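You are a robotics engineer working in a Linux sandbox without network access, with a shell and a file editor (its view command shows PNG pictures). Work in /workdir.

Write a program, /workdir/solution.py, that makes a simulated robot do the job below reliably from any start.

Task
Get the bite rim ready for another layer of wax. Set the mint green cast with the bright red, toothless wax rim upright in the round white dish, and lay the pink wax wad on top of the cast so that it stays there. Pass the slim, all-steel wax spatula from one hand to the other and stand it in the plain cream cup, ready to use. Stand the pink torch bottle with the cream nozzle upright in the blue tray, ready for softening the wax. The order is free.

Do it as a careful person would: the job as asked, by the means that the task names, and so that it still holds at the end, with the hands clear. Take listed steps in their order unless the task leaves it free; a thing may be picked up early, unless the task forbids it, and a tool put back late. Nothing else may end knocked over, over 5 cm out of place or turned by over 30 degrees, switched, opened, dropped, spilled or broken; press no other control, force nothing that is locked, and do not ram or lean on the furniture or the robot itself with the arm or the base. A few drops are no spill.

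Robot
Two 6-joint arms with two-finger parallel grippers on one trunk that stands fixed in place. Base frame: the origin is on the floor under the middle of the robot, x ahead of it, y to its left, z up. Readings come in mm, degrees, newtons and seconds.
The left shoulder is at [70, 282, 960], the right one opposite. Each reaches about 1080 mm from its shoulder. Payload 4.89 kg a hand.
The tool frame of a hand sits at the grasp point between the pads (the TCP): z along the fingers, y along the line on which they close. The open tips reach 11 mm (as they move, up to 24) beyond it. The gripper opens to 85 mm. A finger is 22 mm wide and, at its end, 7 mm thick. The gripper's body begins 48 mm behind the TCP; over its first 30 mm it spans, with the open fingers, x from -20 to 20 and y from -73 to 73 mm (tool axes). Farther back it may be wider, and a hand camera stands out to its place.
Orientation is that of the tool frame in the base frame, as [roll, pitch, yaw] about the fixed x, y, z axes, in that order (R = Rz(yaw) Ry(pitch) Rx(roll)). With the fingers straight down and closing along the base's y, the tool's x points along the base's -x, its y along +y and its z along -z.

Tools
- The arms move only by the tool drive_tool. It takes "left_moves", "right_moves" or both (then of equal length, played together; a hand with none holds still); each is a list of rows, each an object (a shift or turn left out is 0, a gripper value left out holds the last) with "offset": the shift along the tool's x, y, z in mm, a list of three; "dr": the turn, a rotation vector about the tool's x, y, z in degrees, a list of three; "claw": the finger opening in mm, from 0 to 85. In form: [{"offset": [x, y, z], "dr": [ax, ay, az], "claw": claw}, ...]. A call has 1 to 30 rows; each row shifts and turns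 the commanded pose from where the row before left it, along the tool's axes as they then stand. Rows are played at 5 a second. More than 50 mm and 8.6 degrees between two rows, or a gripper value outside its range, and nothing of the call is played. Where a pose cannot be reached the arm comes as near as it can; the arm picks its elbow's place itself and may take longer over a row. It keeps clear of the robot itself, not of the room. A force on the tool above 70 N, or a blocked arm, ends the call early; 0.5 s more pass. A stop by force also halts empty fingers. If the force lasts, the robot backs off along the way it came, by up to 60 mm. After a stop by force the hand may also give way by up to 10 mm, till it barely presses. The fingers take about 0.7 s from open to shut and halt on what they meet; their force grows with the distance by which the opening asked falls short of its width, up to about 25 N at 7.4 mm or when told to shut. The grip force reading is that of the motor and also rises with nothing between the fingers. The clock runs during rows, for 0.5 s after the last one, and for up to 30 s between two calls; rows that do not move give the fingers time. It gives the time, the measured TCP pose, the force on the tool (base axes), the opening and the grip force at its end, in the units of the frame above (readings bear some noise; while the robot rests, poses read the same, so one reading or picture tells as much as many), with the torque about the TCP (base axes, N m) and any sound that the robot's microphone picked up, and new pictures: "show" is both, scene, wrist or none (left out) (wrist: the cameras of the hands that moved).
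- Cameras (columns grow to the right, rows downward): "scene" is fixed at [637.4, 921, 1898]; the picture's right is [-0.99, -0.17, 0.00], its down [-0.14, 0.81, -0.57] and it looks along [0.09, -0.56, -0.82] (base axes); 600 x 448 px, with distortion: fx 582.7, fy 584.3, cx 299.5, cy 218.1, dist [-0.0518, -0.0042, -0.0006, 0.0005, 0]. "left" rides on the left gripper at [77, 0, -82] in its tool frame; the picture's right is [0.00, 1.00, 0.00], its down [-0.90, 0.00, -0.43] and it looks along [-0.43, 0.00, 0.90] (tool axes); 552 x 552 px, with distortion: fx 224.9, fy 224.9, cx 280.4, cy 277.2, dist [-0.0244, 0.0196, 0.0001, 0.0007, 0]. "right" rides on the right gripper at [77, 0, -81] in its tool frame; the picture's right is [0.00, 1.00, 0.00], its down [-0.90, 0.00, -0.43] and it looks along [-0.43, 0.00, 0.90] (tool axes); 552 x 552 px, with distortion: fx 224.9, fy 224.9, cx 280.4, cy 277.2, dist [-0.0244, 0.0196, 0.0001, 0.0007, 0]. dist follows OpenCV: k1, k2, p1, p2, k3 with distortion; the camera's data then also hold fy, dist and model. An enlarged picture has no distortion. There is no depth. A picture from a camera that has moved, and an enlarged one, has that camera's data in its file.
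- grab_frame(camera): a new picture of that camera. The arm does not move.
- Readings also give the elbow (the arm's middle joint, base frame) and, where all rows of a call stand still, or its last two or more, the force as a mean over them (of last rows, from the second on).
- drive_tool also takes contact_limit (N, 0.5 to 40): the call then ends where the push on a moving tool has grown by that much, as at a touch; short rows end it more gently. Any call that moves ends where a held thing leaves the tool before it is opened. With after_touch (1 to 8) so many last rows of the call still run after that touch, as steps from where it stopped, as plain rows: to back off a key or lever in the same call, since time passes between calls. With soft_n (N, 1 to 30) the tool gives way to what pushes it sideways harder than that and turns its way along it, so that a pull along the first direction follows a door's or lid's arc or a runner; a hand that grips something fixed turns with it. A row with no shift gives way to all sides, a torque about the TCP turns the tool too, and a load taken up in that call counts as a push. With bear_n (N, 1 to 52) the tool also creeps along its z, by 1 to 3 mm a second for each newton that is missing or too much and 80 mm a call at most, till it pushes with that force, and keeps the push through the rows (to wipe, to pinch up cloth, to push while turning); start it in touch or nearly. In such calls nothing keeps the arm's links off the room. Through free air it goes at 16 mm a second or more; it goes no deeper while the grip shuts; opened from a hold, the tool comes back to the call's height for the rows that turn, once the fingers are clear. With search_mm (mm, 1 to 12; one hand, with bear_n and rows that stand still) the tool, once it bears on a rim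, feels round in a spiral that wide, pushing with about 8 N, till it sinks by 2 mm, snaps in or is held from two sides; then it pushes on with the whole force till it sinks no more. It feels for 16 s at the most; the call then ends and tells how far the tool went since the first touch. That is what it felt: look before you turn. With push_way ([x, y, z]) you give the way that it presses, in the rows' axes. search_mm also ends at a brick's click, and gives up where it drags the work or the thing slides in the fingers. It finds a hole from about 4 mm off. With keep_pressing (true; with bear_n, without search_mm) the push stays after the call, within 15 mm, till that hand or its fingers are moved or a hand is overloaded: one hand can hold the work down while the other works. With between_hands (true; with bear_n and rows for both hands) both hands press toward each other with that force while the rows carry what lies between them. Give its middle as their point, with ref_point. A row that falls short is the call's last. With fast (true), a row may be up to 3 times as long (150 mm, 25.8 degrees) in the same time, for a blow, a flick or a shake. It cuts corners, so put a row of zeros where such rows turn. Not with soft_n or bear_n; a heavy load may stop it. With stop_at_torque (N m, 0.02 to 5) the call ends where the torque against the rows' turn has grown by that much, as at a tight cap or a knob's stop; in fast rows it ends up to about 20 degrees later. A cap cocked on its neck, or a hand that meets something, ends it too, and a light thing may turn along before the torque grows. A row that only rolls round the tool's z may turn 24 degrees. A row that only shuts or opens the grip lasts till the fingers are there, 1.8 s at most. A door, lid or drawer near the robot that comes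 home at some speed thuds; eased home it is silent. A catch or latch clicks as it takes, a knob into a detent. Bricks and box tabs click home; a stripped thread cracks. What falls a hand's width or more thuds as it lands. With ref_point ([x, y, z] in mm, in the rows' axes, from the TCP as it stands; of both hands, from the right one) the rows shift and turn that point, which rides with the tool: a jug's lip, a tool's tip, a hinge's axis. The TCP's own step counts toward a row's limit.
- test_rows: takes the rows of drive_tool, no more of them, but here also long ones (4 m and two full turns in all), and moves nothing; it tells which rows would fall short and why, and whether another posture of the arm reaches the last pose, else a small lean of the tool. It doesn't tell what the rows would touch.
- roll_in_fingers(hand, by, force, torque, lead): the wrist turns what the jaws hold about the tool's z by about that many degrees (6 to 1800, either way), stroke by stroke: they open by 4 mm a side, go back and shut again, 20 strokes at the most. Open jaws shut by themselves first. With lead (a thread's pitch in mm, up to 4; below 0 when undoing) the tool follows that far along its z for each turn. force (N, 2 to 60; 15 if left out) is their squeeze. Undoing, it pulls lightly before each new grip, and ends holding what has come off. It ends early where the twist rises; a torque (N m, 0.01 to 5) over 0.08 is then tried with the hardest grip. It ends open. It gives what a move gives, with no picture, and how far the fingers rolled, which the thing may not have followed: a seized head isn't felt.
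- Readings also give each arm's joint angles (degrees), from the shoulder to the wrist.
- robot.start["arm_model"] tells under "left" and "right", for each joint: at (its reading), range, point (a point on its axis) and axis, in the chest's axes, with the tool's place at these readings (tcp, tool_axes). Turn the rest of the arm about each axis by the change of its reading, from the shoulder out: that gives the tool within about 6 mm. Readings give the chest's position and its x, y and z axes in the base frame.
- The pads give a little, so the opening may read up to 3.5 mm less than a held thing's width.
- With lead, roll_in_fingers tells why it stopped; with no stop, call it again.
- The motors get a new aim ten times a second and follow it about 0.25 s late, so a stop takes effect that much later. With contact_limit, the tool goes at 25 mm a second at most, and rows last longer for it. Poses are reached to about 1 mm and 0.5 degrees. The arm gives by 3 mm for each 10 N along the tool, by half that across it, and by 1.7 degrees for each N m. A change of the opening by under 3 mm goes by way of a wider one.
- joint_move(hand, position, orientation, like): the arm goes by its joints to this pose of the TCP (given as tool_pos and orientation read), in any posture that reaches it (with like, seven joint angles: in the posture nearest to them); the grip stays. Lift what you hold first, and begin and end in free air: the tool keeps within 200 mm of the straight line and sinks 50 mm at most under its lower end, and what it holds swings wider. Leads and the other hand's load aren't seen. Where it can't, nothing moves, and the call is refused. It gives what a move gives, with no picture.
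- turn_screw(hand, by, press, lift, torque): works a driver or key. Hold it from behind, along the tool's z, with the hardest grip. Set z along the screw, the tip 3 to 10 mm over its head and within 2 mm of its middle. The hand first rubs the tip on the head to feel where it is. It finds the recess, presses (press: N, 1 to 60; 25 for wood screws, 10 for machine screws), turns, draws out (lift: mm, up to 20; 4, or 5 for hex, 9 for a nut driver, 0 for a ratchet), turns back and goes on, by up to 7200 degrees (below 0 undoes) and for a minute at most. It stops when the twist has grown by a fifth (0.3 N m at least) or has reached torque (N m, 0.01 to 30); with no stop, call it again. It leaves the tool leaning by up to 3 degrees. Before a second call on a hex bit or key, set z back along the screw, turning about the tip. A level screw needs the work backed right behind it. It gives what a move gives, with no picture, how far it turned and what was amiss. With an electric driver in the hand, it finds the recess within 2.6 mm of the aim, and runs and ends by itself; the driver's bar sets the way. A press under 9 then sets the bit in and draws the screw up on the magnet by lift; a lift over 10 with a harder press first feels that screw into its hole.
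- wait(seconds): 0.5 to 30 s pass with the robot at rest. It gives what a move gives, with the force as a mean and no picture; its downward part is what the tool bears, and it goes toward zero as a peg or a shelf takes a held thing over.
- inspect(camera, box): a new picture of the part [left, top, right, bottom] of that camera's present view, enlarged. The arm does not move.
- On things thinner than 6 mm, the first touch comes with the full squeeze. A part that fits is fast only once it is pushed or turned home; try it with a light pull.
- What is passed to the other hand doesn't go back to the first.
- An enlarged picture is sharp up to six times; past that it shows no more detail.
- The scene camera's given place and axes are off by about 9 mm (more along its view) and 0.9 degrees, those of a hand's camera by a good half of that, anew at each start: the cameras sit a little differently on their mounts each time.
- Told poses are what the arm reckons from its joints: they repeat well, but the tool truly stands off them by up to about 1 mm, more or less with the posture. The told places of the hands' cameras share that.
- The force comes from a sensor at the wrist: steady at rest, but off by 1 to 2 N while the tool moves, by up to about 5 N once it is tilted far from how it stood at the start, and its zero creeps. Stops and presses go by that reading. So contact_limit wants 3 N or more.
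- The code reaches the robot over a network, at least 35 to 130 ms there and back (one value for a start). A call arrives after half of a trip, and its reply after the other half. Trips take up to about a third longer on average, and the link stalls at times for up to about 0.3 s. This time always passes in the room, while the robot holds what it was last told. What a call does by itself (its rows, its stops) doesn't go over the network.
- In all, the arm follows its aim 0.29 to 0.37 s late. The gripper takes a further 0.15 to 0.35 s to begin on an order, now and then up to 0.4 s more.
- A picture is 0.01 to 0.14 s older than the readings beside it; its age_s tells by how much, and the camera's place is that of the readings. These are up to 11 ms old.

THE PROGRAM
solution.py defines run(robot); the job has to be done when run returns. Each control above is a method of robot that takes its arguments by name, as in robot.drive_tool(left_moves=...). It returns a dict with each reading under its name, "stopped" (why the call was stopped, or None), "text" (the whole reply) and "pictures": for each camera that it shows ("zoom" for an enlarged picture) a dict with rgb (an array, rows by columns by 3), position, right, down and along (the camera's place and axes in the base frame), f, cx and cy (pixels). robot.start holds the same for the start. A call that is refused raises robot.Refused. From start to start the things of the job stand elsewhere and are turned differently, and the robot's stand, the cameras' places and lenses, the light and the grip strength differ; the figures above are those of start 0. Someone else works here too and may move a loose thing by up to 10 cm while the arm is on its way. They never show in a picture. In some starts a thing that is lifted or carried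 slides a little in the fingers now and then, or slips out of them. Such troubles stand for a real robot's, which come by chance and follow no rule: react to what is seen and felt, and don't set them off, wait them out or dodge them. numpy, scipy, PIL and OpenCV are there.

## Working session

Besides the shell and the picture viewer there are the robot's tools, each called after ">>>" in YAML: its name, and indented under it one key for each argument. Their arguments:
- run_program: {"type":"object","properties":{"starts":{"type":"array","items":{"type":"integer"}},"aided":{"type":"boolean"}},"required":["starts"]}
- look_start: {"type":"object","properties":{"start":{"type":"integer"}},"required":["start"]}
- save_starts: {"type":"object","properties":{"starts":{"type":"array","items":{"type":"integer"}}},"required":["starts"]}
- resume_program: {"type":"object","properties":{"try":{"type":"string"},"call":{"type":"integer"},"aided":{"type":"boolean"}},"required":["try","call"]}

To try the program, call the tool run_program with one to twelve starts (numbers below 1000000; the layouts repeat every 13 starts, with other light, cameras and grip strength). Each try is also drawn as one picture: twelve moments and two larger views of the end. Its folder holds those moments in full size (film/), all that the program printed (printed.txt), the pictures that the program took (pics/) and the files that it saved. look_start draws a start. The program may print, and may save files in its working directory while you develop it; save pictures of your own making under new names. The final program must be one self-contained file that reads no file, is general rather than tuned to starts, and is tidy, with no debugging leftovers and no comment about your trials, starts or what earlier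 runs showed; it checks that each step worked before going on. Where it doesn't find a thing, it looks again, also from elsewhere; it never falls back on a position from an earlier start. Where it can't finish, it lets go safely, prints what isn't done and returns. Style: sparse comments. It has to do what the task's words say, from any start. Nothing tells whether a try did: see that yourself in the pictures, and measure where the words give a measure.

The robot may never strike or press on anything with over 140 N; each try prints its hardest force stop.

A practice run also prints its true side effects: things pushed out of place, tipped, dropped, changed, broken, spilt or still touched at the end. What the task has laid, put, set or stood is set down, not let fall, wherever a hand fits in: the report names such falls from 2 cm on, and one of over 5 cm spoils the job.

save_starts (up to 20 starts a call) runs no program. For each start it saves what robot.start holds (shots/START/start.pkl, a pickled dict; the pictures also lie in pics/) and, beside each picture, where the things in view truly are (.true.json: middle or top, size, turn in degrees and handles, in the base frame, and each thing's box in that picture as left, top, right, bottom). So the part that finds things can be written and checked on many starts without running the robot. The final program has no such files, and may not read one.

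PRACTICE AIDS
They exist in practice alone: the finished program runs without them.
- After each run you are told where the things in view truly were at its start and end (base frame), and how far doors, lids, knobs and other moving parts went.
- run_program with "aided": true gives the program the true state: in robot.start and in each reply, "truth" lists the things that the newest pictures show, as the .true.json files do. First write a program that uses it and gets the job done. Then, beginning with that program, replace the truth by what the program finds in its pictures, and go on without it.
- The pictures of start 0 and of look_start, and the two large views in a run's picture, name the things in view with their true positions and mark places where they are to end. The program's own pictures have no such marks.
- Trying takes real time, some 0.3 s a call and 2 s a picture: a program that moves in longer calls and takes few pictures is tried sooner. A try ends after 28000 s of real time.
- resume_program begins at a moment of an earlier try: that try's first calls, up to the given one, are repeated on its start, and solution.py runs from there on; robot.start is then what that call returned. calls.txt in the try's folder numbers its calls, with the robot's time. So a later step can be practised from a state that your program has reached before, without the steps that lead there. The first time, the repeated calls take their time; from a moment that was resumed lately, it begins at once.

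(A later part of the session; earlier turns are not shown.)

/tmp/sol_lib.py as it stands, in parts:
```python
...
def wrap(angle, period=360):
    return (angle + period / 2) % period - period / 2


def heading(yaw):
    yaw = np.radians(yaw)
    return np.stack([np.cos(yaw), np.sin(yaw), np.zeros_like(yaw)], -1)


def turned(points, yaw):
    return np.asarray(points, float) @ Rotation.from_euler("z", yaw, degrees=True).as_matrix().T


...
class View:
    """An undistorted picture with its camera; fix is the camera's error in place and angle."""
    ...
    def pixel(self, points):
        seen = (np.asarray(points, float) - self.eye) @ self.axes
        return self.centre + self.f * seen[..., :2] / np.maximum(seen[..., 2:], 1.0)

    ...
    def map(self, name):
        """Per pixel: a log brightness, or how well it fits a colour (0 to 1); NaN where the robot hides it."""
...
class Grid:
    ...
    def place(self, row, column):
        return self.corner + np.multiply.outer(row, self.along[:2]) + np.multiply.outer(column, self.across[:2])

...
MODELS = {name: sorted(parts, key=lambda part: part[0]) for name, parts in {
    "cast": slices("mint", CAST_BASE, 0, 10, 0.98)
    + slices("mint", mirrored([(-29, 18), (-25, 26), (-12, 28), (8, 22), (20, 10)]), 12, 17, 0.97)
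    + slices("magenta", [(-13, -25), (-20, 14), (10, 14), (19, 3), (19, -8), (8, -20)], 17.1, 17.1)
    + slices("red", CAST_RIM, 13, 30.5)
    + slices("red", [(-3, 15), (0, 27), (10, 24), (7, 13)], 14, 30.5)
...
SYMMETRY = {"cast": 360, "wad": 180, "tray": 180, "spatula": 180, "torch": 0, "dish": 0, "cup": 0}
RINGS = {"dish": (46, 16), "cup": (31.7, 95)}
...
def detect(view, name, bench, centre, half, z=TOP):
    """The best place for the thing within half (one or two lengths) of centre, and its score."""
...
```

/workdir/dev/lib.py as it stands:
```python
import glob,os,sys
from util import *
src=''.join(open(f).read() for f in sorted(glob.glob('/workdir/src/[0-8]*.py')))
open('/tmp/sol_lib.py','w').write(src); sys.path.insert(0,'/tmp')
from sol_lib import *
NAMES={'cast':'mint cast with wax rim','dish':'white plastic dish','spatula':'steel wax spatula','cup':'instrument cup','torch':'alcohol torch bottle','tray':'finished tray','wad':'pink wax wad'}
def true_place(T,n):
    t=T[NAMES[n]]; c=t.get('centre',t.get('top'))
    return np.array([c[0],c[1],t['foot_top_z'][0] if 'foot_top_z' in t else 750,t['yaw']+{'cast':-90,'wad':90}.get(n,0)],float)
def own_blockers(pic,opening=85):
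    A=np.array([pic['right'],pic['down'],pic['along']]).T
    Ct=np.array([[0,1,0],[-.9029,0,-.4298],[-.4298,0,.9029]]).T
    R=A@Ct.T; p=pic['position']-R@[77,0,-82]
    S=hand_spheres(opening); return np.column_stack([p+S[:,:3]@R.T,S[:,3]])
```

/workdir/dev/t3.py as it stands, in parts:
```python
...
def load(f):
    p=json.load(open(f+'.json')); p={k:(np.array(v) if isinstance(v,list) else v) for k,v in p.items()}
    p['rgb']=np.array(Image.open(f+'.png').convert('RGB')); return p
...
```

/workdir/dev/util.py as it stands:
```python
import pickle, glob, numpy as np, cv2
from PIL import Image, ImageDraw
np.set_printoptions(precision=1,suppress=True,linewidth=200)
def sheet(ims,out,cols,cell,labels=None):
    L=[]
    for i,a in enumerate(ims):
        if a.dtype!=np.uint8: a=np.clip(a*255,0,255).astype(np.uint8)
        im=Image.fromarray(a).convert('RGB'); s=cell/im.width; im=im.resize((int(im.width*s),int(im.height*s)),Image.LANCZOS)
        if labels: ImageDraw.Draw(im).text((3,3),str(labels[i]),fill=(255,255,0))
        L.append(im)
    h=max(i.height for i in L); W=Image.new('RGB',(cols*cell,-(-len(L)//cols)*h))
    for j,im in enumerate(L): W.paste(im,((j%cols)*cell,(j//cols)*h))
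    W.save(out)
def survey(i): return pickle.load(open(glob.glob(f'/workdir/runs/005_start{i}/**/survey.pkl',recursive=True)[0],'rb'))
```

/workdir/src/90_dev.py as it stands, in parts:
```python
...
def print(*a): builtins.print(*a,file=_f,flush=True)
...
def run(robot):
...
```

>>> run_program:
  starts: [4,5,6,7,8,9,10,11,12]
  aided: true

```text
start 4: the program ran to its end; ended at 189 s after 153 calls; force stops 0; side effects: none; picture: runs/010_start4/film.png
truly, at the start (base frame, mm): mint cast with wax rim middle [862.0, 56.0, 766.0], turned -12.0 degrees; white plastic dish middle [517.0, -292.0, 758.0], turned -96.0 degrees; steel wax spatula middle [809.0, -211.0, 754.0], turned -117.0 degrees; instrument cup middle [864.0, 160.0, 798.0], turned 62.0 degrees; alcohol torch bottle middle [670.0, -330.0, 807.0], turned -90.0 degrees; finished tray top [622.0, 289.0, 754.0], turned -101.0 degrees; pink wax wad middle [763.0, -359.0, 760.0], turned 60.0 degrees; torch head middle [670.0, -331.0, 828.0], turned -90.0 degrees; blue job tray middle [622.0, 289.0, 765.0], turned -101.0 degrees; white note middle [941.0, -287.0, 1012.0], turned -90.0 degrees; yellow note middle [942.0, 118.0, 1027.0], turned -90.0 degrees; beige note middle [943.0, 3.0, 1012.0], turned -90.0 degrees; black phone middle [963.0, 270.0, 829.0], turned -46.0 degrees; cream note middle [935.0, -78.0, 1012.0], turned -90.0 degrees; red wax strip middle [902.0, -309.0, 753.0], turned -90.0 degrees; cream study cast middle [1037.0, -161.0, 1074.0], turned -76.0 degrees
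truly, at the end (base frame, mm): mint cast with wax rim middle [517.0, -292.0, 769.0], turned -10.0 degrees; white plastic dish middle [516.0, -292.0, 758.0], turned -97.0 degrees; steel wax spatula middle [843.0, 160.0, 832.0], turned 2.0 degrees; instrument cup middle [864.0, 160.0, 798.0], turned 62.0 degrees; alcohol torch bottle middle [623.0, 289.0, 811.0], turned -90.0 degrees; finished tray top [622.0, 289.0, 754.0], turned -101.0 degrees; pink wax wad middle [516.0, -287.0, 779.0], turned 2.0 degrees; torch head middle [623.0, 288.0, 832.0], turned -90.0 degrees; blue job tray middle [622.0, 289.0, 765.0], turned -101.0 degrees; white note middle [941.0, -287.0, 1012.0], turned -90.0 degrees
truly, parts that move: tooth case lid turns from 0 (shut) to 150 (open) degrees: -0 at the start, -0 to -0 on the way, -0 at the end; tooth case lid turns from 0 (shut) to 150 (open) degrees: -0 at the start, -0 to -0 on the way, -0 at the end; tooth case lid turns from 0 (shut) to 150 (open) degrees: -0 at the start, -0 to -0 on the way, -0 at the end; tooth case lid turns from 0 (shut) to 150 (open) degrees: -0 at the start, -0 to -0 on the way, -0 at the end; tooth case lid turns from 0 (shut) to 150 (open) degrees: -0 at the start, -0 to -0 on the way, -0 at the end; tooth case lid turns from 0 (shut) to 150 (open) degrees: -0 at the start, -0 to -0 on the way, -0 at the end; tooth case lid turns from 0 (shut) to 150 (open) degrees: -0 at the start, -0 to -0 on the way, -0 at the end; tooth case lid turns from 0 (shut) to 150 (open) degrees: -0 at the start, -0 to -0 on the way, -0 at the end

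start 5: the program ran to its end; ended at 173 s after 140 calls; force stops 0; side effects: none; picture: runs/010_start5/film.png
truly, at the start (base frame, mm): mint cast with wax rim middle [891.0, 216.0, 766.0], turned -107.0 degrees; white plastic dish middle [721.0, 145.0, 758.0], turned -74.0 degrees; steel wax spatula middle [882.0, -26.0, 754.0], turned 92.0 degrees; instrument cup middle [918.0, 431.0, 798.0], turned -112.0 degrees; alcohol torch bottle middle [770.0, -130.0, 807.0], turned -90.0 degrees; finished tray top [740.0, 419.0, 754.0], turned -57.0 degrees; pink wax wad middle [600.0, 104.0, 760.0], turned 21.0 degrees; torch head middle [770.0, -131.0, 828.0], turned -90.0 degrees; blue job tray middle [740.0, 419.0, 765.0], turned -57.0 degrees
truly, at the end (base frame, mm): mint cast with wax rim middle [722.0, 151.0, 769.0], turned -111.0 degrees; white plastic dish middle [720.0, 145.0, 758.0], turned -75.0 degrees; steel wax spatula middle [903.0, 433.0, 826.0], turned 176.0 degrees; instrument cup middle [918.0, 431.0, 798.0], turned -112.0 degrees; alcohol torch bottle middle [740.0, 419.0, 811.0], turned -90.0 degrees; finished tray top [740.0, 419.0, 754.0], turned -57.0 degrees; pink wax wad middle [727.0, 148.0, 779.0], turned 67.0 degrees; torch head middle [740.0, 418.0, 832.0], turned -90.0 degrees; blue job tray middle [740.0, 419.0, 765.0], turned -57.0 degrees
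truly, parts that move: tooth case lid turns from 0 (shut) to 150 (open) degrees: -0 at the start, -0 to -0 on the way, -0 at the end; tooth case lid turns from 0 (shut) to 150 (open) degrees: -0 at the start, -0 to -0 on the way, -0 at the end; tooth case lid turns from 0 (shut) to 150 (open) degrees: -0 at the start, -0 to -0 on the way, -0 at the end; tooth case lid turns from 0 (shut) to 150 (open) degrees: -0 at the start, -0 to -0 on the way, -0 at the end; tooth case lid turns from 0 (shut) to 150 (open) degrees: -0 at the start, -0 to -0 on the way, -0 at the end; tooth case lid turns from 0 (shut) to 150 (open) degrees: -0 at the start, -0 to -0 on the way, -0 at the end

start 6: the program ran to its end; ended at 168 s after 139 calls; force stops 0; side effects: none; picture: runs/010_start6/film.png
truly, at the start (base frame, mm): mint cast with wax rim middle [787.0, 204.0, 766.0], turned -88.0 degrees; white plastic dish middle [527.0, 8.0, 758.0], turned -128.0 degrees; steel wax spatula middle [738.0, -69.0, 754.0], turned 84.0 degrees; instrument cup middle [749.0, 384.0, 798.0], turned 141.0 degrees; alcohol torch bottle middle [620.0, -180.0, 807.0], turned -90.0 degrees; finished tray top [561.0, 304.0, 754.0], turned -47.0 degrees; pink wax wad middle [527.0, -150.0, 760.0], turned 114.0 degrees; torch head middle [620.0, -181.0, 828.0], turned -90.0 degrees; blue job tray middle [561.0, 304.0, 765.0], turned -47.0 degrees; white note middle [891.0, -137.0, 1012.0], turned -90.0 degrees; yellow note middle [892.0, 268.0, 1027.0], turned -90.0 degrees; beige note middle [893.0, 153.0, 1012.0], turned -90.0 degrees; cream note middle [885.0, 72.0, 1012.0], turned -90.0 degrees
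truly, at the end (base frame, mm): mint cast with wax rim middle [527.0, 7.0, 769.0], turned -90.0 degrees; white plastic dish middle [527.0, 8.0, 758.0], turned -128.0 degrees; steel wax spatula middle [728.0, 383.0, 832.0], turned -179.0 degrees; instrument cup middle [749.0, 384.0, 798.0], turned 141.0 degrees; alcohol torch bottle middle [561.0, 303.0, 811.0], turned -90.0 degrees; finished tray top [561.0, 304.0, 754.0], turned -47.0 degrees; pink wax wad middle [532.0, 8.0, 779.0], turned 97.0 degrees; torch head middle [561.0, 302.0, 832.0], turned -90.0 degrees; blue job tray middle [561.0, 304.0, 765.0], turned -47.0 degrees; yellow note middle [892.0, 268.0, 1027.0], turned -90.0 degrees; beige note middle [893.0, 153.0, 1012.0], turned -90.0 degrees; white note middle [891.0, -137.0, 1012.0], turned -90.0 degrees; black phone middle [913.0, 420.0, 829.0], turned -46.0 degrees
truly, parts that move: tooth case lid turns from 0 (shut) to 150 (open) degrees: -0 at the start, -0 to -0 on the way, -0 at the end; tooth case lid turns from 0 (shut) to 150 (open) degrees: -0 at the start, -0 to -0 on the way, -0 at the end; tooth case lid turns from 0 (shut) to 150 (open) degrees: -0 at the start, -0 to -0 on the way, -0 at the end; tooth case lid turns from 0 (shut) to 150 (open) degrees: -0 at the start, -0 to -0 on the way, -0 at the end; tooth case lid turns from 0 (shut) to 150 (open) degrees: -0 at the start, -0 to -0 on the way, -0 at the end; tooth case lid turns from 0 (shut) to 150 (open) degrees: -0 at the start, -0 to -0 on the way, -0 at the end; tooth case lid turns from 0 (shut) to 150 (open) degrees: -0 at the start, -0 to -0 on the way, -0 at the end

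start 7: the program ran to its end; ended at 175 s after 153 calls; force stops 0; side effects: none; picture: runs/010_start7/film.png
truly, at the start (base frame, mm): mint cast with wax rim middle [887.0, 22.0, 766.0], turned -106.0 degrees; white plastic dish middle [632.0, -99.0, 758.0], turned -49.0 degrees; steel wax spatula middle [827.0, -226.0, 754.0], turned 94.0 degrees; instrument cup middle [792.0, 187.0, 798.0], turned -140.0 degrees; alcohol torch bottle middle [670.0, -330.0, 807.0], turned -90.0 degrees; finished tray top [588.0, 95.0, 754.0], turned 137.0 degrees; pink wax wad middle [626.0, -227.0, 760.0], turned 14.0 degrees; torch head middle [670.0, -331.0, 828.0], turned -90.0 degrees; blue job tray middle [588.0, 95.0, 765.0], turned 137.0 degrees; yellow note middle [942.0, 118.0, 1027.0], turned -90.0 degrees
truly, at the end (base frame, mm): mint cast with wax rim middle [634.0, -100.0, 769.0], turned -115.0 degrees; white plastic dish middle [632.0, -99.0, 758.0], turned -48.0 degrees; steel wax spatula middle [771.0, 188.0, 832.0], turned 179.0 degrees; instrument cup middle [792.0, 187.0, 798.0], turned -140.0 degrees; alcohol torch bottle middle [586.0, 93.0, 811.0], turned -91.0 degrees; finished tray top [588.0, 95.0, 754.0], turned 136.0 degrees; pink wax wad middle [638.0, -102.0, 779.0], turned 67.0 degrees; torch head middle [586.0, 92.0, 832.0], turned -91.0 degrees; white note middle [941.0, -287.0, 1012.0], turned -90.0 degrees; blue job tray middle [588.0, 95.0, 765.0], turned 136.0 degrees
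truly, parts that move: tooth case lid turns from 0 (shut) to 150 (open) degrees: -0 at the start, -0 to -0 on the way, -0 at the end; tooth case lid turns from 0 (shut) to 150 (open) degrees: -0 at the start, -0 to -0 on the way, -0 at the end; tooth case lid turns from 0 (shut) to 150 (open) degrees: -0 at the start, -0 to -0 on the way, -0 at the end; tooth case lid turns from 0 (shut) to 150 (open) degrees: -0 at the start, -0 to -0 on the way, -0 at the end; tooth case lid turns from 0 (shut) to 150 (open) degrees: -0 at the start, -0 to -0 on the way, -0 at the end; tooth case lid turns from 0 (shut) to 150 (open) degrees: -0 at the start, -0 to -0 on the way, -0 at the end; tooth case lid turns from 0 (shut) to 150 (open) degrees: -0 at the start, -0 to -0 on the way, -0 at the end; tooth case lid turns from 0 (shut) to 150 (open) degrees: -0 at the start, -0 to -0 on the way, -0 at the end

start 8: the program ran to its end; ended at 176 s after 140 calls; force stops 0; side effects: none; picture: runs/010_start8/film.png
truly, at the start (base frame, mm): mint cast with wax rim middle [950.0, 223.0, 766.0], turned 13.0 degrees; white plastic dish middle [671.0, 110.0, 758.0], turned 92.0 degrees; steel wax spatula middle [922.0, -79.0, 754.0], turned 106.0 degrees; instrument cup middle [907.0, 458.0, 798.0], turned 71.0 degrees; alcohol torch bottle middle [770.0, -130.0, 807.0], turned -90.0 degrees; finished tray top [731.0, 428.0, 754.0], turned -74.0 degrees; pink wax wad middle [766.0, 29.0, 760.0], turned -176.0 degrees; torch head middle [770.0, -131.0, 828.0], turned -90.0 degrees
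truly, at the end (base frame, mm): mint cast with wax rim middle [668.0, 108.0, 769.0], turned 9.0 degrees; white plastic dish middle [670.0, 108.0, 758.0], turned 92.0 degrees; steel wax spatula middle [886.0, 459.0, 832.0], turned 177.0 degrees; instrument cup middle [907.0, 458.0, 798.0], turned 71.0 degrees; alcohol torch bottle middle [732.0, 428.0, 811.0], turned -90.0 degrees; finished tray top [731.0, 428.0, 754.0], turned -74.0 degrees; pink wax wad middle [668.0, 113.0, 779.0], turned -173.0 degrees; torch head middle [732.0, 427.0, 832.0], turned -90.0 degrees; blue job tray middle [731.0, 428.0, 765.0], turned -74.0 degrees
truly, parts that move: tooth case lid turns from 0 (shut) to 150 (open) degrees: -0 at the start, -0 to -0 on the way, -0 at the end; tooth case lid turns from 0 (shut) to 150 (open) degrees: -0 at the start, -0 to -0 on the way, -0 at the end; tooth case lid turns from 0 (shut) to 150 (open) degrees: -0 at the start, -0 to -0 on the way, -0 at the end; tooth case lid turns from 0 (shut) to 150 (open) degrees: -0 at the start, -0 to -0 on the way, -0 at the end; tooth case lid turns from 0 (shut) to 150 (open) degrees: -0 at the start, -0 to -0 on the way, -0 at the end; tooth case lid turns from 0 (shut) to 150 (open) degrees: -0 at the start, -0 to -0 on the way, -0 at the end; tooth case lid turns from 0 (shut) to 150 (open) degrees: -0 at the start, -0 to -0 on the way, -0 at the end; tooth case lid turns from 0 (shut) to 150 (open) degrees: -0 at the start, -0 to -0 on the way, -0 at the end

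start 9: the program ran to its end; ended at 180 s after 141 calls; force stops 0; side effects: none; picture: runs/010_start9/film.png
truly, at the start (base frame, mm): mint cast with wax rim middle [890.0, 85.0, 766.0], turned -159.0 degrees; white plastic dish middle [620.0, -134.0, 758.0], turned 123.0 degrees; steel wax spatula middle [862.0, -140.0, 754.0], turned -93.0 degrees; instrument cup middle [876.0, 240.0, 798.0], turned -16.0 degrees; alcohol torch bottle middle [720.0, -280.0, 807.0], turned -90.0 degrees; finished tray top [706.0, 186.0, 754.0], turned -46.0 degrees; pink wax wad middle [843.0, -325.0, 760.0], turned 105.0 degrees; blue job tray middle [706.0, 186.0, 765.0], turned -46.0 degrees; torch head middle [720.0, -281.0, 828.0], turned -90.0 degrees; yellow note middle [992.0, 168.0, 1027.0], turned -90.0 degrees; beige note middle [993.0, 53.0, 1012.0], turned -90.0 degrees
truly, at the end (base frame, mm): mint cast with wax rim middle [620.0, -134.0, 769.0], turned -159.0 degrees; white plastic dish middle [620.0, -134.0, 758.0], turned 123.0 degrees; steel wax spatula middle [855.0, 240.0, 832.0], turned 1.0 degrees; instrument cup middle [876.0, 240.0, 798.0], turned -16.0 degrees; alcohol torch bottle middle [705.0, 186.0, 811.0], turned -90.0 degrees; finished tray top [706.0, 186.0, 754.0], turned -46.0 degrees; pink wax wad middle [622.0, -137.0, 779.0], turned 26.0 degrees; torch head middle [705.0, 185.0, 832.0], turned -90.0 degrees; blue job tray middle [706.0, 186.0, 765.0], turned -46.0 degrees
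truly, parts that move: tooth case lid turns from 0 (shut) to 150 (open) degrees: -0 at the start, -0 to -0 on the way, -0 at the end; tooth case lid turns from 0 (shut) to 150 (open) degrees: -0 at the start, -0 to -0 on the way, -0 at the end; tooth case lid turns from 0 (shut) to 150 (open) degrees: -0 at the start, -0 to -0 on the way, -0 at the end; tooth case lid turns from 0 (shut) to 150 (open) degrees: -0 at the start, -0 to -0 on the way, -0 at the end; tooth case lid turns from 0 (shut) to 150 (open) degrees: -0 at the start, -0 to -0 on the way, -0 at the end; tooth case lid turns from 0 (shut) to 150 (open) degrees: -0 at the start, -0 to -0 on the way, -0 at the end; tooth case lid turns from 0 (shut) to 150 (open) degrees: -0 at the start, -0 to -0 on the way, -0 at the end; tooth case lid turns from 0 (shut) to 150 (open) degrees: -0 at the start, -0 to -0 on the way, -0 at the end

start 10: the program ran to its end; ended at 166 s after 140 calls; force stops 0; side effects: none; picture: runs/010_start10/film.png
truly, at the start (base frame, mm): mint cast with wax rim middle [943.0, 52.0, 766.0], turned 165.0 degrees; white plastic dish middle [695.0, -12.0, 758.0], turned 57.0 degrees; steel wax spatula middle [959.0, -153.0, 754.0], turned 65.0 degrees; instrument cup middle [967.0, 349.0, 798.0], turned 165.0 degrees; alcohol torch bottle middle [820.0, -230.0, 807.0], turned -90.0 degrees; finished tray top [769.0, 334.0, 754.0], turned 132.0 degrees; pink wax wad middle [816.0, -127.0, 760.0], turned -59.0 degrees; torch head middle [820.0, -231.0, 828.0], turned -90.0 degrees; blue job tray middle [769.0, 334.0, 765.0], turned 132.0 degrees
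truly, at the end (base frame, mm): mint cast with wax rim middle [696.0, -12.0, 769.0], turned 170.0 degrees; white plastic dish middle [696.0, -12.0, 758.0], turned 57.0 degrees; steel wax spatula middle [946.0, 349.0, 832.0], turned 179.0 degrees; instrument cup middle [967.0, 349.0, 798.0], turned 165.0 degrees; alcohol torch bottle middle [770.0, 333.0, 811.0], turned -90.0 degrees; finished tray top [769.0, 334.0, 754.0], turned 132.0 degrees; pink wax wad middle [695.0, -17.0, 779.0], turned -11.0 degrees; torch head middle [770.0, 332.0, 832.0], turned -90.0 degrees; blue job tray middle [769.0, 334.0, 765.0], turned 132.0 degrees
truly, parts that move: tooth case lid turns from 0 (shut) to 150 (open) degrees: -0 at the start, -0 to -0 on the way, -0 at the end; tooth case lid turns from 0 (shut) to 150 (open) degrees: -0 at the start, -0 to -0 on the way, -0 at the end; tooth case lid turns from 0 (shut) to 150 (open) degrees: -0 at the start, -0 to -0 on the way, -0 at the end; tooth case lid turns from 0 (shut) to 150 (open) degrees: -0 at the start, -0 to -0 on the way, -0 at the end; tooth case lid turns from 0 (shut) to 150 (open) degrees: -0 at the start, -0 to -0 on the way, -0 at the end; tooth case lid turns from 0 (shut) to 150 (open) degrees: -0 at the start, -0 to -0 on the way, -0 at the end; lighter button slides from 0 (shut) to 4 (open) mm: -0 at the start, -0 to -0 on the way, -0 at the end

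start 11: the program ran to its end; ended at 180 s after 142 calls; force stops 0; side effects: none; picture: runs/010_start11/film.png
truly, at the start (base frame, mm): mint cast with wax rim middle [781.0, 163.0, 766.0], turned -110.0 degrees; white plastic dish middle [632.0, -6.0, 758.0], turned 120.0 degrees; steel wax spatula middle [777.0, -126.0, 754.0], turned 94.0 degrees; instrument cup middle [794.0, 308.0, 798.0], turned -116.0 degrees; alcohol torch bottle middle [620.0, -230.0, 807.0], turned -90.0 degrees; finished tray top [591.0, 214.0, 754.0], turned 114.0 degrees; pink wax wad middle [477.0, -81.0, 760.0], turned 159.0 degrees; torch head middle [620.0, -231.0, 828.0], turned -90.0 degrees; blue job tray middle [591.0, 214.0, 765.0], turned 114.0 degrees; yellow note middle [892.0, 218.0, 1027.0], turned -90.0 degrees; white note middle [891.0, -187.0, 1012.0], turned -90.0 degrees; beige note middle [893.0, 103.0, 1012.0], turned -90.0 degrees; cream note middle [885.0, 22.0, 1012.0], turned -90.0 degrees; black phone middle [913.0, 370.0, 829.0], turned -46.0 degrees
truly, at the end (base frame, mm): mint cast with wax rim middle [632.0, -6.0, 769.0], turned -110.0 degrees; white plastic dish middle [632.0, -5.0, 758.0], turned 119.0 degrees; steel wax spatula middle [773.0, 308.0, 832.0], turned 179.0 degrees; instrument cup middle [794.0, 308.0, 798.0], turned -116.0 degrees; alcohol torch bottle middle [588.0, 212.0, 811.0], turned -91.0 degrees; finished tray top [591.0, 214.0, 754.0], turned 114.0 degrees; pink wax wad middle [638.0, -10.0, 778.0], turned 71.0 degrees; torch head middle [588.0, 211.0, 832.0], turned -91.0 degrees; blue job tray middle [591.0, 214.0, 765.0], turned 114.0 degrees; yellow note middle [892.0, 218.0, 1027.0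], turned -90.0 degrees; white note middle [891.0, -187.0, 1012.0], turned -90.0 degrees; black phone middle [913.0, 370.0, 829.0], turned -46.0 degrees
truly, parts that move: tooth case lid turns from 0 (shut) to 150 (open) degrees: -0 at the start, -0 to -0 on the way, -0 at the end; tooth case lid turns from 0 (shut) to 150 (open) degrees: -0 at the start, -0 to -0 on the way, -0 at the end; tooth case lid turns from 0 (shut) to 150 (open) degrees: -0 at the start, -0 to -0 on the way, -0 at the end; tooth case lid turns from 0 (shut) to 150 (open) degrees: -0 at the start, -0 to -0 on the way, -0 at the end; tooth case lid turns from 0 (shut) to 150 (open) degrees: -0 at the start, -0 to -0 on the way, -0 at the end; tooth case lid turns from 0 (shut) to 150 (open) degrees: -0 at the start, -0 to -0 on the way, -0 at the end; tooth case lid turns from 0 (shut) to 150 (open) degrees: -0 at the start, -0 to -0 on the way, -0 at the end; tooth case lid turns from 0 (shut) to 150 (open) degrees: -0 at the start, -0 to -0 on the way, -0 at the end

start 12: the program ran to its end; ended at 182 s after 161 calls; force stops 0; side effects: finished tray was pushed out of place; picture: runs/010_start12/film.png
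truly, at the start (base frame, mm): mint cast with wax rim middle [830.0, 53.0, 766.0], turned 116.0 degrees; white plastic dish middle [705.0, -82.0, 758.0], turned 177.0 degrees; steel wax spatula middle [794.0, -163.0, 754.0], turned -88.0 degrees; instrument cup middle [800.0, 246.0, 798.0], turned -117.0 degrees; alcohol torch bottle middle [670.0, -330.0, 807.0], turned -90.0 degrees; finished tray top [611.0, 81.0, 754.0], turned -33.0 degrees; pink wax wad middle [686.0, -241.0, 760.0], turned 86.0 degrees; torch head middle [670.0, -331.0, 828.0], turned -90.0 degrees; white note middle [941.0, -287.0, 1012.0], turned -90.0 degrees; blue job tray middle [611.0, 81.0, 765.0], turned -33.0 degrees; yellow note middle [942.0, 118.0, 1027.0], turned -90.0 degrees; cream note middle [935.0, -78.0, 1012.0], turned -90.0 degrees
truly, at the end (base frame, mm): mint cast with wax rim middle [708.0, -86.0, 769.0], turned 121.0 degrees; white plastic dish middle [706.0, -82.0, 758.0], turned 177.0 degrees; steel wax spatula middle [779.0, 246.0, 832.0], turned 2.0 degrees; instrument cup middle [800.0, 246.0, 798.0], turned -117.0 degrees; alcohol torch bottle middle [644.0, 152.0, 811.0], turned -98.0 degrees; finished tray top [644.0, 152.0, 754.0], turned -27.0 degrees; pink wax wad middle [703.0, -91.0, 778.0], turned 133.0 degrees; torch head middle [644.0, 151.0, 832.0], turned -98.0 degrees; blue job tray middle [644.0, 152.0, 765.0], turned -27.0 degrees; white note middle [941.0, -287.0, 1012.0], turned -90.0 degrees
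truly, parts that move: tooth case lid turns from 0 (shut) to 150 (open) degrees: -0 at the start, -0 to -0 on the way, -0 at the end; tooth case lid turns from 0 (shut) to 150 (open) degrees: -0 at the start, -0 to -0 on the way, -0 at the end; tooth case lid turns from 0 (shut) to 150 (open) degrees: -0 at the start, -0 to -0 on the way, -0 at the end; tooth case lid turns from 0 (shut) to 150 (open) degrees: -0 at the start, -0 to -0 on the way, -0 at the end; tooth case lid turns from 0 (shut) to 150 (open) degrees: -0 at the start, -0 to -0 on the way, -0 at the end; tooth case lid turns from 0 (shut) to 150 (open) degrees: -0 at the start, -0 to -0 on the way, -0 at the end; tooth case lid turns from 0 (shut) to 150 (open) degrees: -0 at the start, -0 to -0 on the way, -0 at the end; tooth case lid turns from 0 (shut) to 150 (open) degrees: -0 at the start, -0 to -0 on the way, -0 at the end
```

```bash
cd /workdir; for i in 4 7 9 11 12; do echo "--- $i"; grep -B5 "^TROUBLE" runs/010_start$i/dev.txt | grep -v "torch head" | cut -c1-210; done; echo; for i in 4 5 6 7 8 9 10 11 12; do echo "$i $(grep "touch" runs/010_start$i/dev.txt | grep -v "stopped" | awk '{print $1,$3,$0}' | sed -E 's/^([a-z]+) ([A-Za-z]+) .*\[ *([-0-9.]+) +([-0-9.]+) +([-0-9.]+).*/\1 \2 \5/' | tr '\n' ';')"; done
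```

```text
--- 4
 LOCATE wad [ 763. -359.  750.  150.]
  #72 t95.6 right n6 [ 763.2 -359.5  818.6] [179.9   0.2 150.1] F [-0.1 -0.4  0.1] open 50.4 0.0 
      truth pink wax wad [ 763. -359.  760.] -> [ 685. -324.  760.] 63.0 0
 LOCATE wad [ 685. -324.  750.  153.]
wad: the wad is not where it was last seen
TROUBLE
--- 7
 LOCATE wad [ 626. -227.  750.  104.]
  #72 t86.9 right n6 [ 626.4 -226.8  818.7] [179.9  -0.3 103.9] F [-0.2 -0.2  1.2] open 49.9 0.0 
      truth pink wax wad [ 626. -227.  760.] -> [ 563. -258.  760.] 30.0 0
 LOCATE wad [ 563. -258.  750.  120.]
wad: the wad is not where it was last seen
TROUBLE
--- 9
--- 11
--- 12
      truth alcohol torch bottle [ 670. -331.  807.] -> [620.  86. 838.] -98.0 1
      truth finished tray [611.  81. 754.] -> [644. 152. 754.] -27.0 None
 NOTE carried torch {'centre': [620.0, 86.0, 838.0], 'yaw': -98.0, 'tilt': 1, 'foot_top_z': [780.0, 895.0]} tcp [616.9  84.6 872.1  30.1  50.1   0.1]
 LOCATE tray [644. 152. 750. -27.]
torch: the tray is not where it was last seen
TROUBLE
--
 LOCATE wad [ 686. -241.  750.  176.]
  #80 t94.4 right n5 [ 685.7 -241.3  818.8] [180.    0.  175.9] F [0.2 0.  0.2] open 49.9 0.1 
      truth pink wax wad [ 686. -241.  760.] -> [ 597. -262.  760.] 82.0 0
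 LOCATE wad [ 597. -262.  750.  172.]
wad: the wad is not where it was last seen
TROUBLE

4 torch True -0.4;cast True 0.4;wad True 7.3;spatula True -0.7;
5 torch True -0.3;cast True 0.;wad True 7.1;spatula True -0.5;
6 torch True -0.2;cast True 1.2;wad True 10.4;spatula True -1.;
7 torch True 0.3;cast True 2.7;wad True 6.9;spatula True -2.3;
8 torch True -0.2;cast True 0.6;wad True 6.6;spatula True -0.2;
9 torch True 0.1;cast True 0.7;wad True 11.4;spatula True -1.1;
10 torch True 0.4;cast True 1.3;wad True 7.2;spatula True -1.;
11 torch True 1.5;cast True 2.;wad True 10.;spatula True -0.9;
12 torch True 20.1;cast True -0.4;wad True 6.1;spatula True -0.;
```

```bash
cd /workdir; sed -n '/===== torch/,/===== cast/p' runs/010_start12/dev.txt | cut -c1-200 | head -70; echo; grep "NOTE" runs/010_start5/dev.txt | sed "s/'//g; s/foot_top_z/z/; s/\.0\b//g" | cut -c1-150
```

```text
===== torch
  #20 t27.4 left n11 [ 541.2  401.3 1069.5] [-179.9   38.1  129.8] F [ 1.  -1.   0.8] open 85.1 0.0 
  #21 t29.9 right n9 [ 606.4 -365.9  879.8] [ 179.7   50.2 -150. ] F [2.5 1.4 1.2] open 85.1 0.1 
 LOCATE torch [ 670. -330.  750.  -90.]
  #24 t31.7 right n5 [ 641.  -346.6  846.2] [-179.9   49.8 -150.3] F [2.  1.2 0.9] open 85.1 0.1 
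 LOCATE torch [ 670. -330.  750.  -90.]
  #27 t33.0 right n2 [ 643.7 -345.3  843.4] [ 179.8   50.2 -150. ] F [2.3 1.2 0.8] open 85.1 0.1 
  #28 t35.2 right n6 [ 665.9 -332.6  821.7] [ 179.9   49.9 -149.9] F [2.5 1.6 0.9] open 85.1 0.0 
 NOTE at grasp torch {'centre': [670.0, -330.0, 807.0], 'yaw': -90.0, 'tilt': 0, 'foot_top_z': [750.0, 864.0]} tcp [ 665.9 -332.6  821.7   30.2   49.9    0.1]
  #30 t37.9 right n2 [ 665.8 -332.6  821.8] [-180.    49.8 -149.8] F [1.8 1.5 0.5] open 49.9 34.6 
  #31 t39.4 right n4 [ 666.2 -332.8  841.6] [-180.    49.7 -149.8] F [2.3 1.1 0.4] open 49.9 34.5 
 NOTE lifted torch {'centre': [670.0, -331.0, 807.0], 'yaw': -94.0, 'tilt': 1, 'foot_top_z': [750.0, 865.0]} tcp [ 666.2 -332.8  841.6   30.2   49.7    0. ]
  #33 t44.0 right n18 [616.9  84.6 872.1] [ 179.9   50.1 -150. ] F [ 2.5  1.5 -0.9] open 49.5 33.3 
      truth alcohol torch bottle [ 670. -331.  807.] -> [620.  86. 838.] -98.0 1
      truth finished tray [611.  81. 754.] -> [644. 152. 754.] -27.0 None
 NOTE carried torch {'centre': [620.0, 86.0, 838.0], 'yaw': -98.0, 'tilt': 1, 'foot_top_z': [780.0, 895.0]} tcp [616.9  84.6 872.1  30.1  50.1   0.1]
 LOCATE tray [644. 152. 750. -27.]
torch: the tray is not where it was last seen
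TROUBLE
  #40 t46.2 right n5 [648.7 154.1 871.6] [ 179.9   50.1 -150. ] F [ 2.2  1.5 -1. ] open 49.5 33.2 
      truth alcohol torch bottle [620.  86. 838.] -> [652. 156. 837.] -98.0 1
 NOTE carried torch {'centre': [652.0, 156.0, 837.0], 'yaw': -98.0, 'tilt': 1, 'foot_top_z': [780.0, 894.0]} tcp [648.7 154.1 871.6  30.1  50.1   0.1]
 LOCATE tray [644. 152. 750. -27.]
  #44 t47.6 right n2 [640.6 149.7 871.7] [-179.8   49.8 -150.3] F [ 3.   1.8 -1. ] open 49.5 32.2 
      truth alcohol torch bottle [652. 156. 837.] -> [643. 151. 837.] -98.0 1
  #45 t49.6 right n6 [640.4 150.1 845.7] [ 179.9   50.1 -150. ] F [2.5 1.8 0.9] open 49.5 32.9 stopped in row 5 (right hand): the force on the tool changed by as much as was asked; the commanded pose 
      truth alcohol torch bottle [643. 151. 837.] -> [643. 152. 811.] -98.0 1
torch touch True [ 0.3  0.4 20.1  0.1  0.   0.1]
 NOTE down tray {'top': [644.0, 152.0, 754.0], 'yaw': -27.0} tcp [640.4 150.1 845.7  30.1  50.1   0.1]
  #47 t51.4 right n2 [640.3 150.1 845.7] [ 179.9   50.2 -150. ] F [2.5 1.8 0.7] open 80.1 0.1 
  #48 t53.1 right n5 [616.7 136.1 868.3] [ 179.9   50.2 -150. ] F [2.9 1.9 0.4] open 80.1 0.1 
  #49 t54.4 right n3 [580.  115.5 903.4] [ 179.9   50.2 -150. ] F [2.5 1.9 0.2] open 85.1 0.0 
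 NOTE released torch {'centre': [644.0, 152.0, 811.0], 'yaw': -98.0, 'tilt': 0, 'foot_top_z': [754.0, 868.0]} tcp [580.  115.5 903.4  30.1  50.2   0.1]
===== cast

 NOTE at grasp torch {centre: [770, -130, 807], yaw: -90, tilt: 0, z: [750, 864]} tcp [ 766.8 -128.1  821.3  -30.3   49.9    0.1]
 NOTE lifted torch {centre: [770, -130, 826], yaw: -90, tilt: 0, z: [769, 884]} tcp [ 766.7 -128.   840.8  -30.3   49.9    0. ]
 NOTE carried torch {centre: [748, 414, 855], yaw: -90, tilt: 0, z: [798, 912]} tcp [744.7 416.  869.5 -29.8  50.    0. ]
 NOTE down tray {top: [740, 419, 754], yaw: -57} tcp [736.5 421.1 825.3 -29.9  49.9  -0.1]
 NOTE released torch {centre: [740, 419, 811], yaw: -90, tilt: 0, z: [754, 868]} tcp [676.7 455.5 882.8 -29.8  50.    0. ]
 NOTE at grasp cast {centre: [891, 216, 766], yaw: -107, tilt: 0, z: [751, 782]} tcp [891.3 216.1 778.7 -17.1  -0.1  -0.1]
 NOTE lifted cast {centre: [891, 216, 786], yaw: -107, tilt: 0, z: [770, 801]} tcp [891.2 216.3 798.6 -17.1  -0.1   0. ]
 NOTE carried cast {centre: [750, 134, 801], yaw: -109, tilt: 0, z: [785, 816]} tcp [749.6 133.9 813.7 -19.7   0.1   0.1]
 NOTE down dish {centre: [721, 145, 758], yaw: -74, tilt: 0, z: [750, 766]} tcp [720.8 144.6 782.4 -19.8   0.1   0. ]
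 NOTE released cast {centre: [722, 149, 769], yaw: -111, tilt: 0, z: [754, 785]} tcp [721.1 145.2 873.2 -19.8   0.1   0. ]
 NOTE at grasp wad {centre: [600, 104, 760], yaw: 21, tilt: 0, z: [750, 770]} tcp [599.8 104.  780.6 -69.1  -0.1   0.4]
 NOTE lifted wad {centre: [600, 105, 780], yaw: 24, tilt: 0, z: [770, 790]} tcp [599.9 104.  800.4 -69.1  -0.1   0.4]
 NOTE carried wad {centre: [772, 131, 815], yaw: 73, tilt: 1, z: [804, 825]} tcp [772.3 130.5 835.3 -19.7  -0.2   0. ]
 NOTE down cast {centre: [722, 151, 769], yaw: -111, tilt: 0, z: [754, 785]} tcp [726.  150.5 808.7 -21.   -0.    0. ]
 NOTE released wad {centre: [727, 148, 779], yaw: 67, tilt: 5, z: [767, 791]} tcp [725.5 150.5 900.1 -21.   -0.1   0. ]
 NOTE at grasp spatula {centre: [882, -26, 754], yaw: 92, tilt: 0, z: [751, 757]} tcp [882.4 -39.3 782.4  91.9   9.6   0.2]
 NOTE lifted spatula {centre: [882, -26, 773], yaw: 91, tilt: 20, z: [769, 777]} tcp [882.3 -38.8 797.   92.   10.1   0. ]
 NOTE offered spatula {centre: [766, -32, 824], yaw: 89, tilt: 44, z: [768, 880]} tcp [766.   75.1 914.7   0.   -0.2 -49.7]
 NOTE offered spatula {centre: [766, -32, 824], yaw: 89, tilt: 44, z: [768, 880]} tcp [766.1 -56.4 834.3  90.2  49.7  -0.2]
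 NOTE around spatula {centre: [766, -32, 824], yaw: 89, tilt: 44, z: [768, 880]} tcp [765.8   6.1 857.3  -0.2   0.2 -50.3]
 NOTE passed spatula {centre: [766, -32, 825], yaw: 89, tilt: 45, z: [768, 881]} tcp [765.9   6.  857.2  -0.2   0.2 -50.3]
 NOTE carried spatula {centre: [901, 432, 943], yaw: -180, tilt: 85, z: [862, 1024]} tcp [887.5 432.4 991.5   0.3  14.9  -0.1]
 NOTE down cup {centre: [918, 431, 798], yaw: -112, tilt: 0, z: [750, 845]} tcp [889.1 430.9 882.    0.1  15.1   0. ]
 NOTE released spatula {centre: [903, 433, 826], yaw: 176, tilt: 73, z: [752, 900]} tcp [865.2 431.3 968.6   0.1  15.3   0.1]
```

```bash
cd /workdir/dev; cat >> lib.py <<'E'
RUNS=[f'/workdir/runs/009_start{i}' for i in range(4)]+[f'/workdir/runs/010_start{i}' for i in range(4,13)]
def entries(run,pred=lambda e:True):
    out=[]
    for e in pickle.load(open(run+'/log.pkl','rb')):
        if pred(e):
            e['picture']=dict(e['picture'],rgb=cv2.imdecode(e['picture']['rgb'],1)); e['view']=View(e['picture'],e['fix'],e['blockers']); e['run']=run.split('/')[-1]; out.append(e)
    return out
def tp(e,n):
    p=true_place(e['truth'],n)
    if n in('tray','dish','cup'): p[2]=750
    return p
def overlay(e,n,place,col=(0,255,0),img=None):
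    v=e['view']; img=v.picture['rgb'].copy() if img is None else img
    if n=='spatula':
        q=v.pixel(place[:3]+[0,0,3]+np.outer([-82,82],heading(place[3])))
        for x in q: cv2.circle(img,tuple(np.int32(x)),6,col,1)
    elif n in RINGS:
        r,h=RINGS[n]
        for x in v.pixel(place[:3]+[0,0,h]+r*heading(np.arange(0,360,15))): cv2.circle(img,tuple(np.int32(x)),2,col,-1)
    else:
        for z,c,poly in (MODELS[n][0],MODELS[n][-1]):
            cv2.polylines(img,[np.int32(v.pixel(turned(np.column_stack([poly,np.full(len(poly),z)]),place[3])+place[:3]))],True,col,1)
    return img
def masked(e):
    v=e['view']; img=v.picture['rgb'].copy(); h=np.isnan(v.map('green')); img[h]=img[h]*0.6+np.array([0,60,0]); return img
E
cat > t8.py <<'E'
from lib import *
import sys,time
from multiprocessing import Pool
tags=sys.argv[1].split(','); names=sys.argv[2].split(','); half=float(sys.argv[3]) if len(sys.argv)>3 else 25
def work(run):
    out={}
    for e in entries(run,lambda e:':' in e['tag'] and e['tag'].split(':')[0] in tags and e['tag'].split(':')[1] in names):
        n=e['tag'].split(':')[1]; t=tp(e,n)
        if n=='spatula': t[2]=751
        if np.linalg.norm(t[:2]-e['places'][n][:2])>25 and not e['load']: continue
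        p,s=detect(e['view'],n,e['origin'],t[:2]+[6,-5],half,t[2])
        if p is None: r='--'
        else:
            d=p-t; d[3]=wrap(d[3],SYMMETRY[n]) if SYMMETRY[n] else 0
            r=f'{s:.2f}({d[0]:.0f},{d[1]:.0f}'+(f',{d[3]:.0f})' if SYMMETRY[n] else ')')
        out.setdefault(e['tag'],[]).append(r)
    return out
with Pool(2) as P: R=P.map(work,RUNS)
for tag in sorted({k for r in R for k in r},key=lambda k:k.split(':')[::-1]):
    print(tag); print('  ',' | '.join(' '.join(r.get(tag,['.'])) for r in R))
E
time python3 t8.py own,other torch,tray,cast,dish,wad,spatula,cup
```

```text
other:cast
   0.85(-1,0,1) 0.85(-1,0,1) 0.55(7,-9,-44) | 0.39(-9,-18,-126) 0.81(1,0,5) 0.78(2,0,3) | 0.37(-13,-17,-134) 0.38(-13,-17,-134) 0.82(0,-1,2) | 0.38(-10,-16,-178) 0.39(-10,-18,-176) 0.86(-0,1,-0) | 0.81(1,-4,4) 0.82(1,-4,2) 0.74(-0,-5,3) | 0.84(2,1,2) 0.85(2,1,1) 0.81(0,-1,-1) | 0.83(1,1,-0) 0.83(1,1,-1) 0.88(3,-1,-2) | 0.71(-3,-1,-3) 0.71(-2,-2,-4) 0.31(-2,-3,-4) | 0.40(-15,-20,-178) 0.40(-15,-20,-178) 0.81(2,2,-1) | 0.83(0,2,-1) 0.83(0,3,0) 0.75(-1,0,2) | 0.85(-1,-1,-3) 0.85(-1,-1,-5) 0.80(4,-1,3) | 0.83(2,1,-1) 0.83(2,0,1) 0.86(0,-2,-3) | 0.84(1,2,1) 0.84(1,2,1) 0.78(1,-1,-1)
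own:cast
   0.90(0,0,-0) 0.90(0,-0,-0) 0.82(1,2,-1) | 0.89(1,1,0) 0.89(1,1,-1) 0.81(2,-1,0) | 0.90(1,-2,1) 0.89(2,-2,0) 0.89(2,-3,0) | 0.63(-0,1,0) 0.63(-1,1,-2) 0.68(1,2,-1) | 0.81(1,-2,3) 0.79(1,-1,5) 0.89(2,-1,-1) | 0.87(-2,-1,1) 0.88(-2,-1,-0) 0.90(-2,-2,1) | 0.85(1,-1,0) 0.83(1,-1,-0) 0.89(0,-2,-0) | 0.85(-2,-0,2) 0.82(-2,-0,1) 0.90(-2,-1,1) | 0.90(-2,-1,-2) 0.90(-2,-0,-1) 0.88(0,0,-1) | 0.88(-3,1,0) 0.87(-3,1,-0) 0.81(-3,-0,0) | 0.88(0,0,-0) 0.64(4,3,-44) 0.88(-1,-1,-1) | 0.88(0,-2,2) 0.88(-0,-3,0) 0.87(-1,-2,1) | 0.89(1,1,1) 0.89(1,1,0) 0.85(-0,1,-3)
other:cup
   0.89(-2,1) | 0.63(-1,4) | 0.82(1,2) | 0.02(29,-21) | 0.91(2,2) | 0.69(1,1) | 0.69(1,3) | 0.75(0,4) | 0.61(3,5) | 0.81(0,2) | 0.69(-1,-1) | 0.67(2,2) | 0.65(3,4)
own:cup
   0.74(-0,-2) | 0.82(-0,2) | 0.81(0,-2) | 0.51(-2,1) | 0.85(-1,-2) | 0.79(-2,0) | 0.76(2,1) | 0.88(-2,-0) | 0.84(-2,-0) | 0.76(-1,2) | 0.81(1,-0) | 0.73(1,-1) | 0.86(2,-1)
other:dish
   0.34(-2,-2) | 0.27(-1,1) | 0.07(-0,0) | 0.49(-1,1) | 0.16(-3,-2) | 0.20(-0,0) | 0.42(-0,1) | 0.51(-1,-1) | 0.29(2,2) | 0.36(0,-1) | 0.59(-1,-2) | 0.91(0,-1) | 0.31(0,-0)
own:dish
   0.16(0,-2) | 0.54(0,2) | 0.58(0,-2) | 1.09(-2,0) | 0.38(-1,0) | 0.67(-2,0) | 1.07(2,0) | 0.33(-1,1) | 0.51(-2,-0) | 0.20(-1,2) | 0.52(1,0) | 0.38(1,-2) | 0.43(1,-1)
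other:spatula
   0.76(1,1,1) 0.59(3,2,6) | 0.64(1,10,2) 0.65(-2,7,-1) | 0.61(-4,18,2) 0.61(-1,9,0) | 0.79(2,4,0) 0.73(-0,15,0) | 0.76(-2,1,-2) 0.75(-2,1,-1) | 0.73(-4,7,-2) 0.66(-4,6,-1) | 0.80(2,8,-0) 0.78(2,8,-1) | 0.44(-1,14,2) 0.46(-5,17,-2) | 0.66(-0,3,0) 0.67(-1,8,1) | 0.75(1,14,-2) 0.73(1,15,-2) | 0.76(7,6,2) 0.66(7,6,2) | 0.54(-1,14,-0) 0.74(2,7,-0) | 0.42(3,-3,0) 0.53(2,3,0)
own:spatula
   0.71(1,-2,0) 0.62(0,-6,-2) | 0.77(1,0,0) 0.76(1,-1,0) | 0.67(6,-22,2) 0.60(6,-28,2) | 0.79(-1,-3,-1) 0.73(-1,-0,-1) | 0.77(-0,-1,0) 0.74(-1,-1,0) | 0.68(1,0,-2) 0.71(0,1,-1) | 0.74(-1,-4,0) 0.69(-0,-2,-2) | 0.64(0,1,0) 0.55(-1,2,-2) | 0.80(-0,-1,0) 0.79(1,-1,0) | 0.68(1,-1,-2) 0.63(0,-1,-2) | 0.82(1,-1,1) 0.88(1,1,-0) | 0.62(0,-5,1) 0.53(-2,18,-4) | 0.68(2,-6,-2) 0.62(4,-29,-2)
other:torch
   0.82(0,-0) 0.80(0,-0) | 0.86(1,2) 0.85(2,2) | 0.83(1,1) 0.82(1,1) | 0.84(-0,1) 0.85(-0,1) | 0.97(-2,-6) 0.97(-2,-6) | 0.85(1,0) 0.85(1,0) | 0.87(0,1) 0.89(1,2) | 0.97(-0,-3) 0.97(0,-4) | 0.85(1,1) 0.85(1,0) | 0.97(4,-5) 0.98(3,-6) | 0.77(0,-1) 0.77(0,-2) | 0.93(2,-5) 0.93(2,-5) | 0.97(2,-6) 0.97(2,-6)
own:torch
   0.81(2,-3) 0.74(1,-2) | 0.89(2,1) 0.82(1,1) | 0.89(3,-4) 0.82(1,-2) | 0.69(-0,-0) 0.62(0,-1) | 0.76(1,0) 0.76(-5,-3) | 0.87(1,-2) 0.80(-3,1) | 0.85(3,-2) 0.71(1,1) | 0.76(2,2) 0.74(-6,-4) | 0.89(1,-2) 0.79(-1,-1) | 0.79(3,0) 0.76(-4,-3) | 0.88(4,-1) 0.78(3,-1) | 0.74(0,-0) 0.76(-8,-5) | 0.77(2,0) 0.75(-0,-2)
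other:tray
   -- | 0.00(1,4,-1) | 0.00(1,4,-1) | 0.96(0,4,1) | 0.99(-1,-1,-0) | 0.96(1,3,1) | 0.97(1,5,1) | 0.97(-1,-3,0) | 0.98(3,6,0) | 0.98(3,-1,-0) | 0.91(1,1,1) | 0.99(1,-3,-0) | 0.91(2,-2,-0)
own:tray
   0.99(-0,-2,-0) | 0.98(0,2,-0) | 0.98(1,-3,1) | 0.97(2,-1,2) | 0.99(-1,-0,-1) | 0.98(1,0,4) | 0.99(8,-7,-0) | 0.98(-1,0,-0) | 0.99(-3,-1,0) | 0.98(2,-1,1) | 0.98(2,-1,1) | 0.97(-0,-0,-0) | 0.79(-0,13,10) 0.93(-0,-3,2)
other:wad
   0.92(-0,-3,19) 0.91(-0,-3,13) | 0.96(1,1,-1) 0.96(1,1,-1) | 0.90(1,-0,5) 0.89(1,-0,5) | 0.89(-1,1,8) 0.91(1,1,7) 0.92(0,1,4) 0.91(-0,-0,4) | 0.89(-3,-2,-5) 0.91(0,-0,-1) 0.93(-2,-2,-0) 0.94(-2,-2,4) | 0.91(-1,-3,-1) 0.91(-1,-3,-4) | 0.93(3,3,-7) 0.93(3,3,-3) | 0.93(-1,-1,-5) 0.94(-0,0,-5) 0.95(0,-2,-6) 0.93(-0,-1,-2) | 0.95(0,1,-2) 0.95(0,1,-2) | 0.90(3,-1,18) 0.91(3,-1,6) | 0.77(6,-1,-26) 0.90(6,-2,21) | 0.92(1,-0,-5) 0.93(1,-0,-4) | 0.96(1,-2,2) 0.92(1,-1,-2) 0.96(1,-1,-0) 0.96(1,-1,11)
own:wad
   0.83(-0,-0,1) 0.89(-1,-0,0) | 0.90(1,0,-1) 0.89(1,0,-3) | 0.91(1,-1,-5) 0.91(1,-2,0) | 0.92(-1,1,-3) 0.91(-1,0,2) 0.93(-1,1,0) 0.93(-1,1,-2) | 0.90(0,-1,-7) 0.93(-2,-1,-3) 0.92(0,-0,-1) 0.93(0,-1,-1) | 0.92(-2,-0,-6) 0.92(-2,-0,-3) | 0.91(0,0,-4) 0.90(1,-0,-6) | 0.91(-1,-0,-2) 0.93(-0,-2,-4) 0.91(-0,-0,-3) 0.91(-0,-0,-2) | 0.93(-1,0,-1) 0.93(-2,1,1) | 0.88(1,0,-1) 0.87(-0,-0,-1) | 0.80(1,-1,-2) 0.89(1,-1,-1) | 0.91(0,-0,-5) 0.93(1,0,-6) | 0.92(1,-2,-3) 0.94(1,-1,1) 0.91(1,-2,-5) 0.93(0,-2,-0)
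real	0m14.146s
user	0m24.768s
sys	0m1.229s
```

```bash
cd /workdir/dev; cat > show.py <<'E'
from lib import *
import sys
# show.py out cols cell runs(idx,) tag[,tag] [det]
out,cols,cell=sys.argv[1],int(sys.argv[2]),int(sys.argv[3]); tags=sys.argv[5].split(',')
ims=[];L=[]
for r in sys.argv[4].split(','):
    run=RUNS[int(r)] if r.isdigit() else '/workdir/runs/'+r
    for e in entries(run,lambda e:e['tag'] in tags):
        ims.append(masked(e) if 'm' in sys.argv[6:] else e['picture']['rgb']); L.append(f"{r} {e['tag']} #{e['n']}")
sheet(ims,'/workdir/pics/'+out+'.png',cols,cell,L)
E
python3 show.py a 6 320 0,2,4,9,10,12 own:dish,other:dish m;  python3 show.py b 4 480 2,11,12,7 own:spatula
```

```text
(no output)
```

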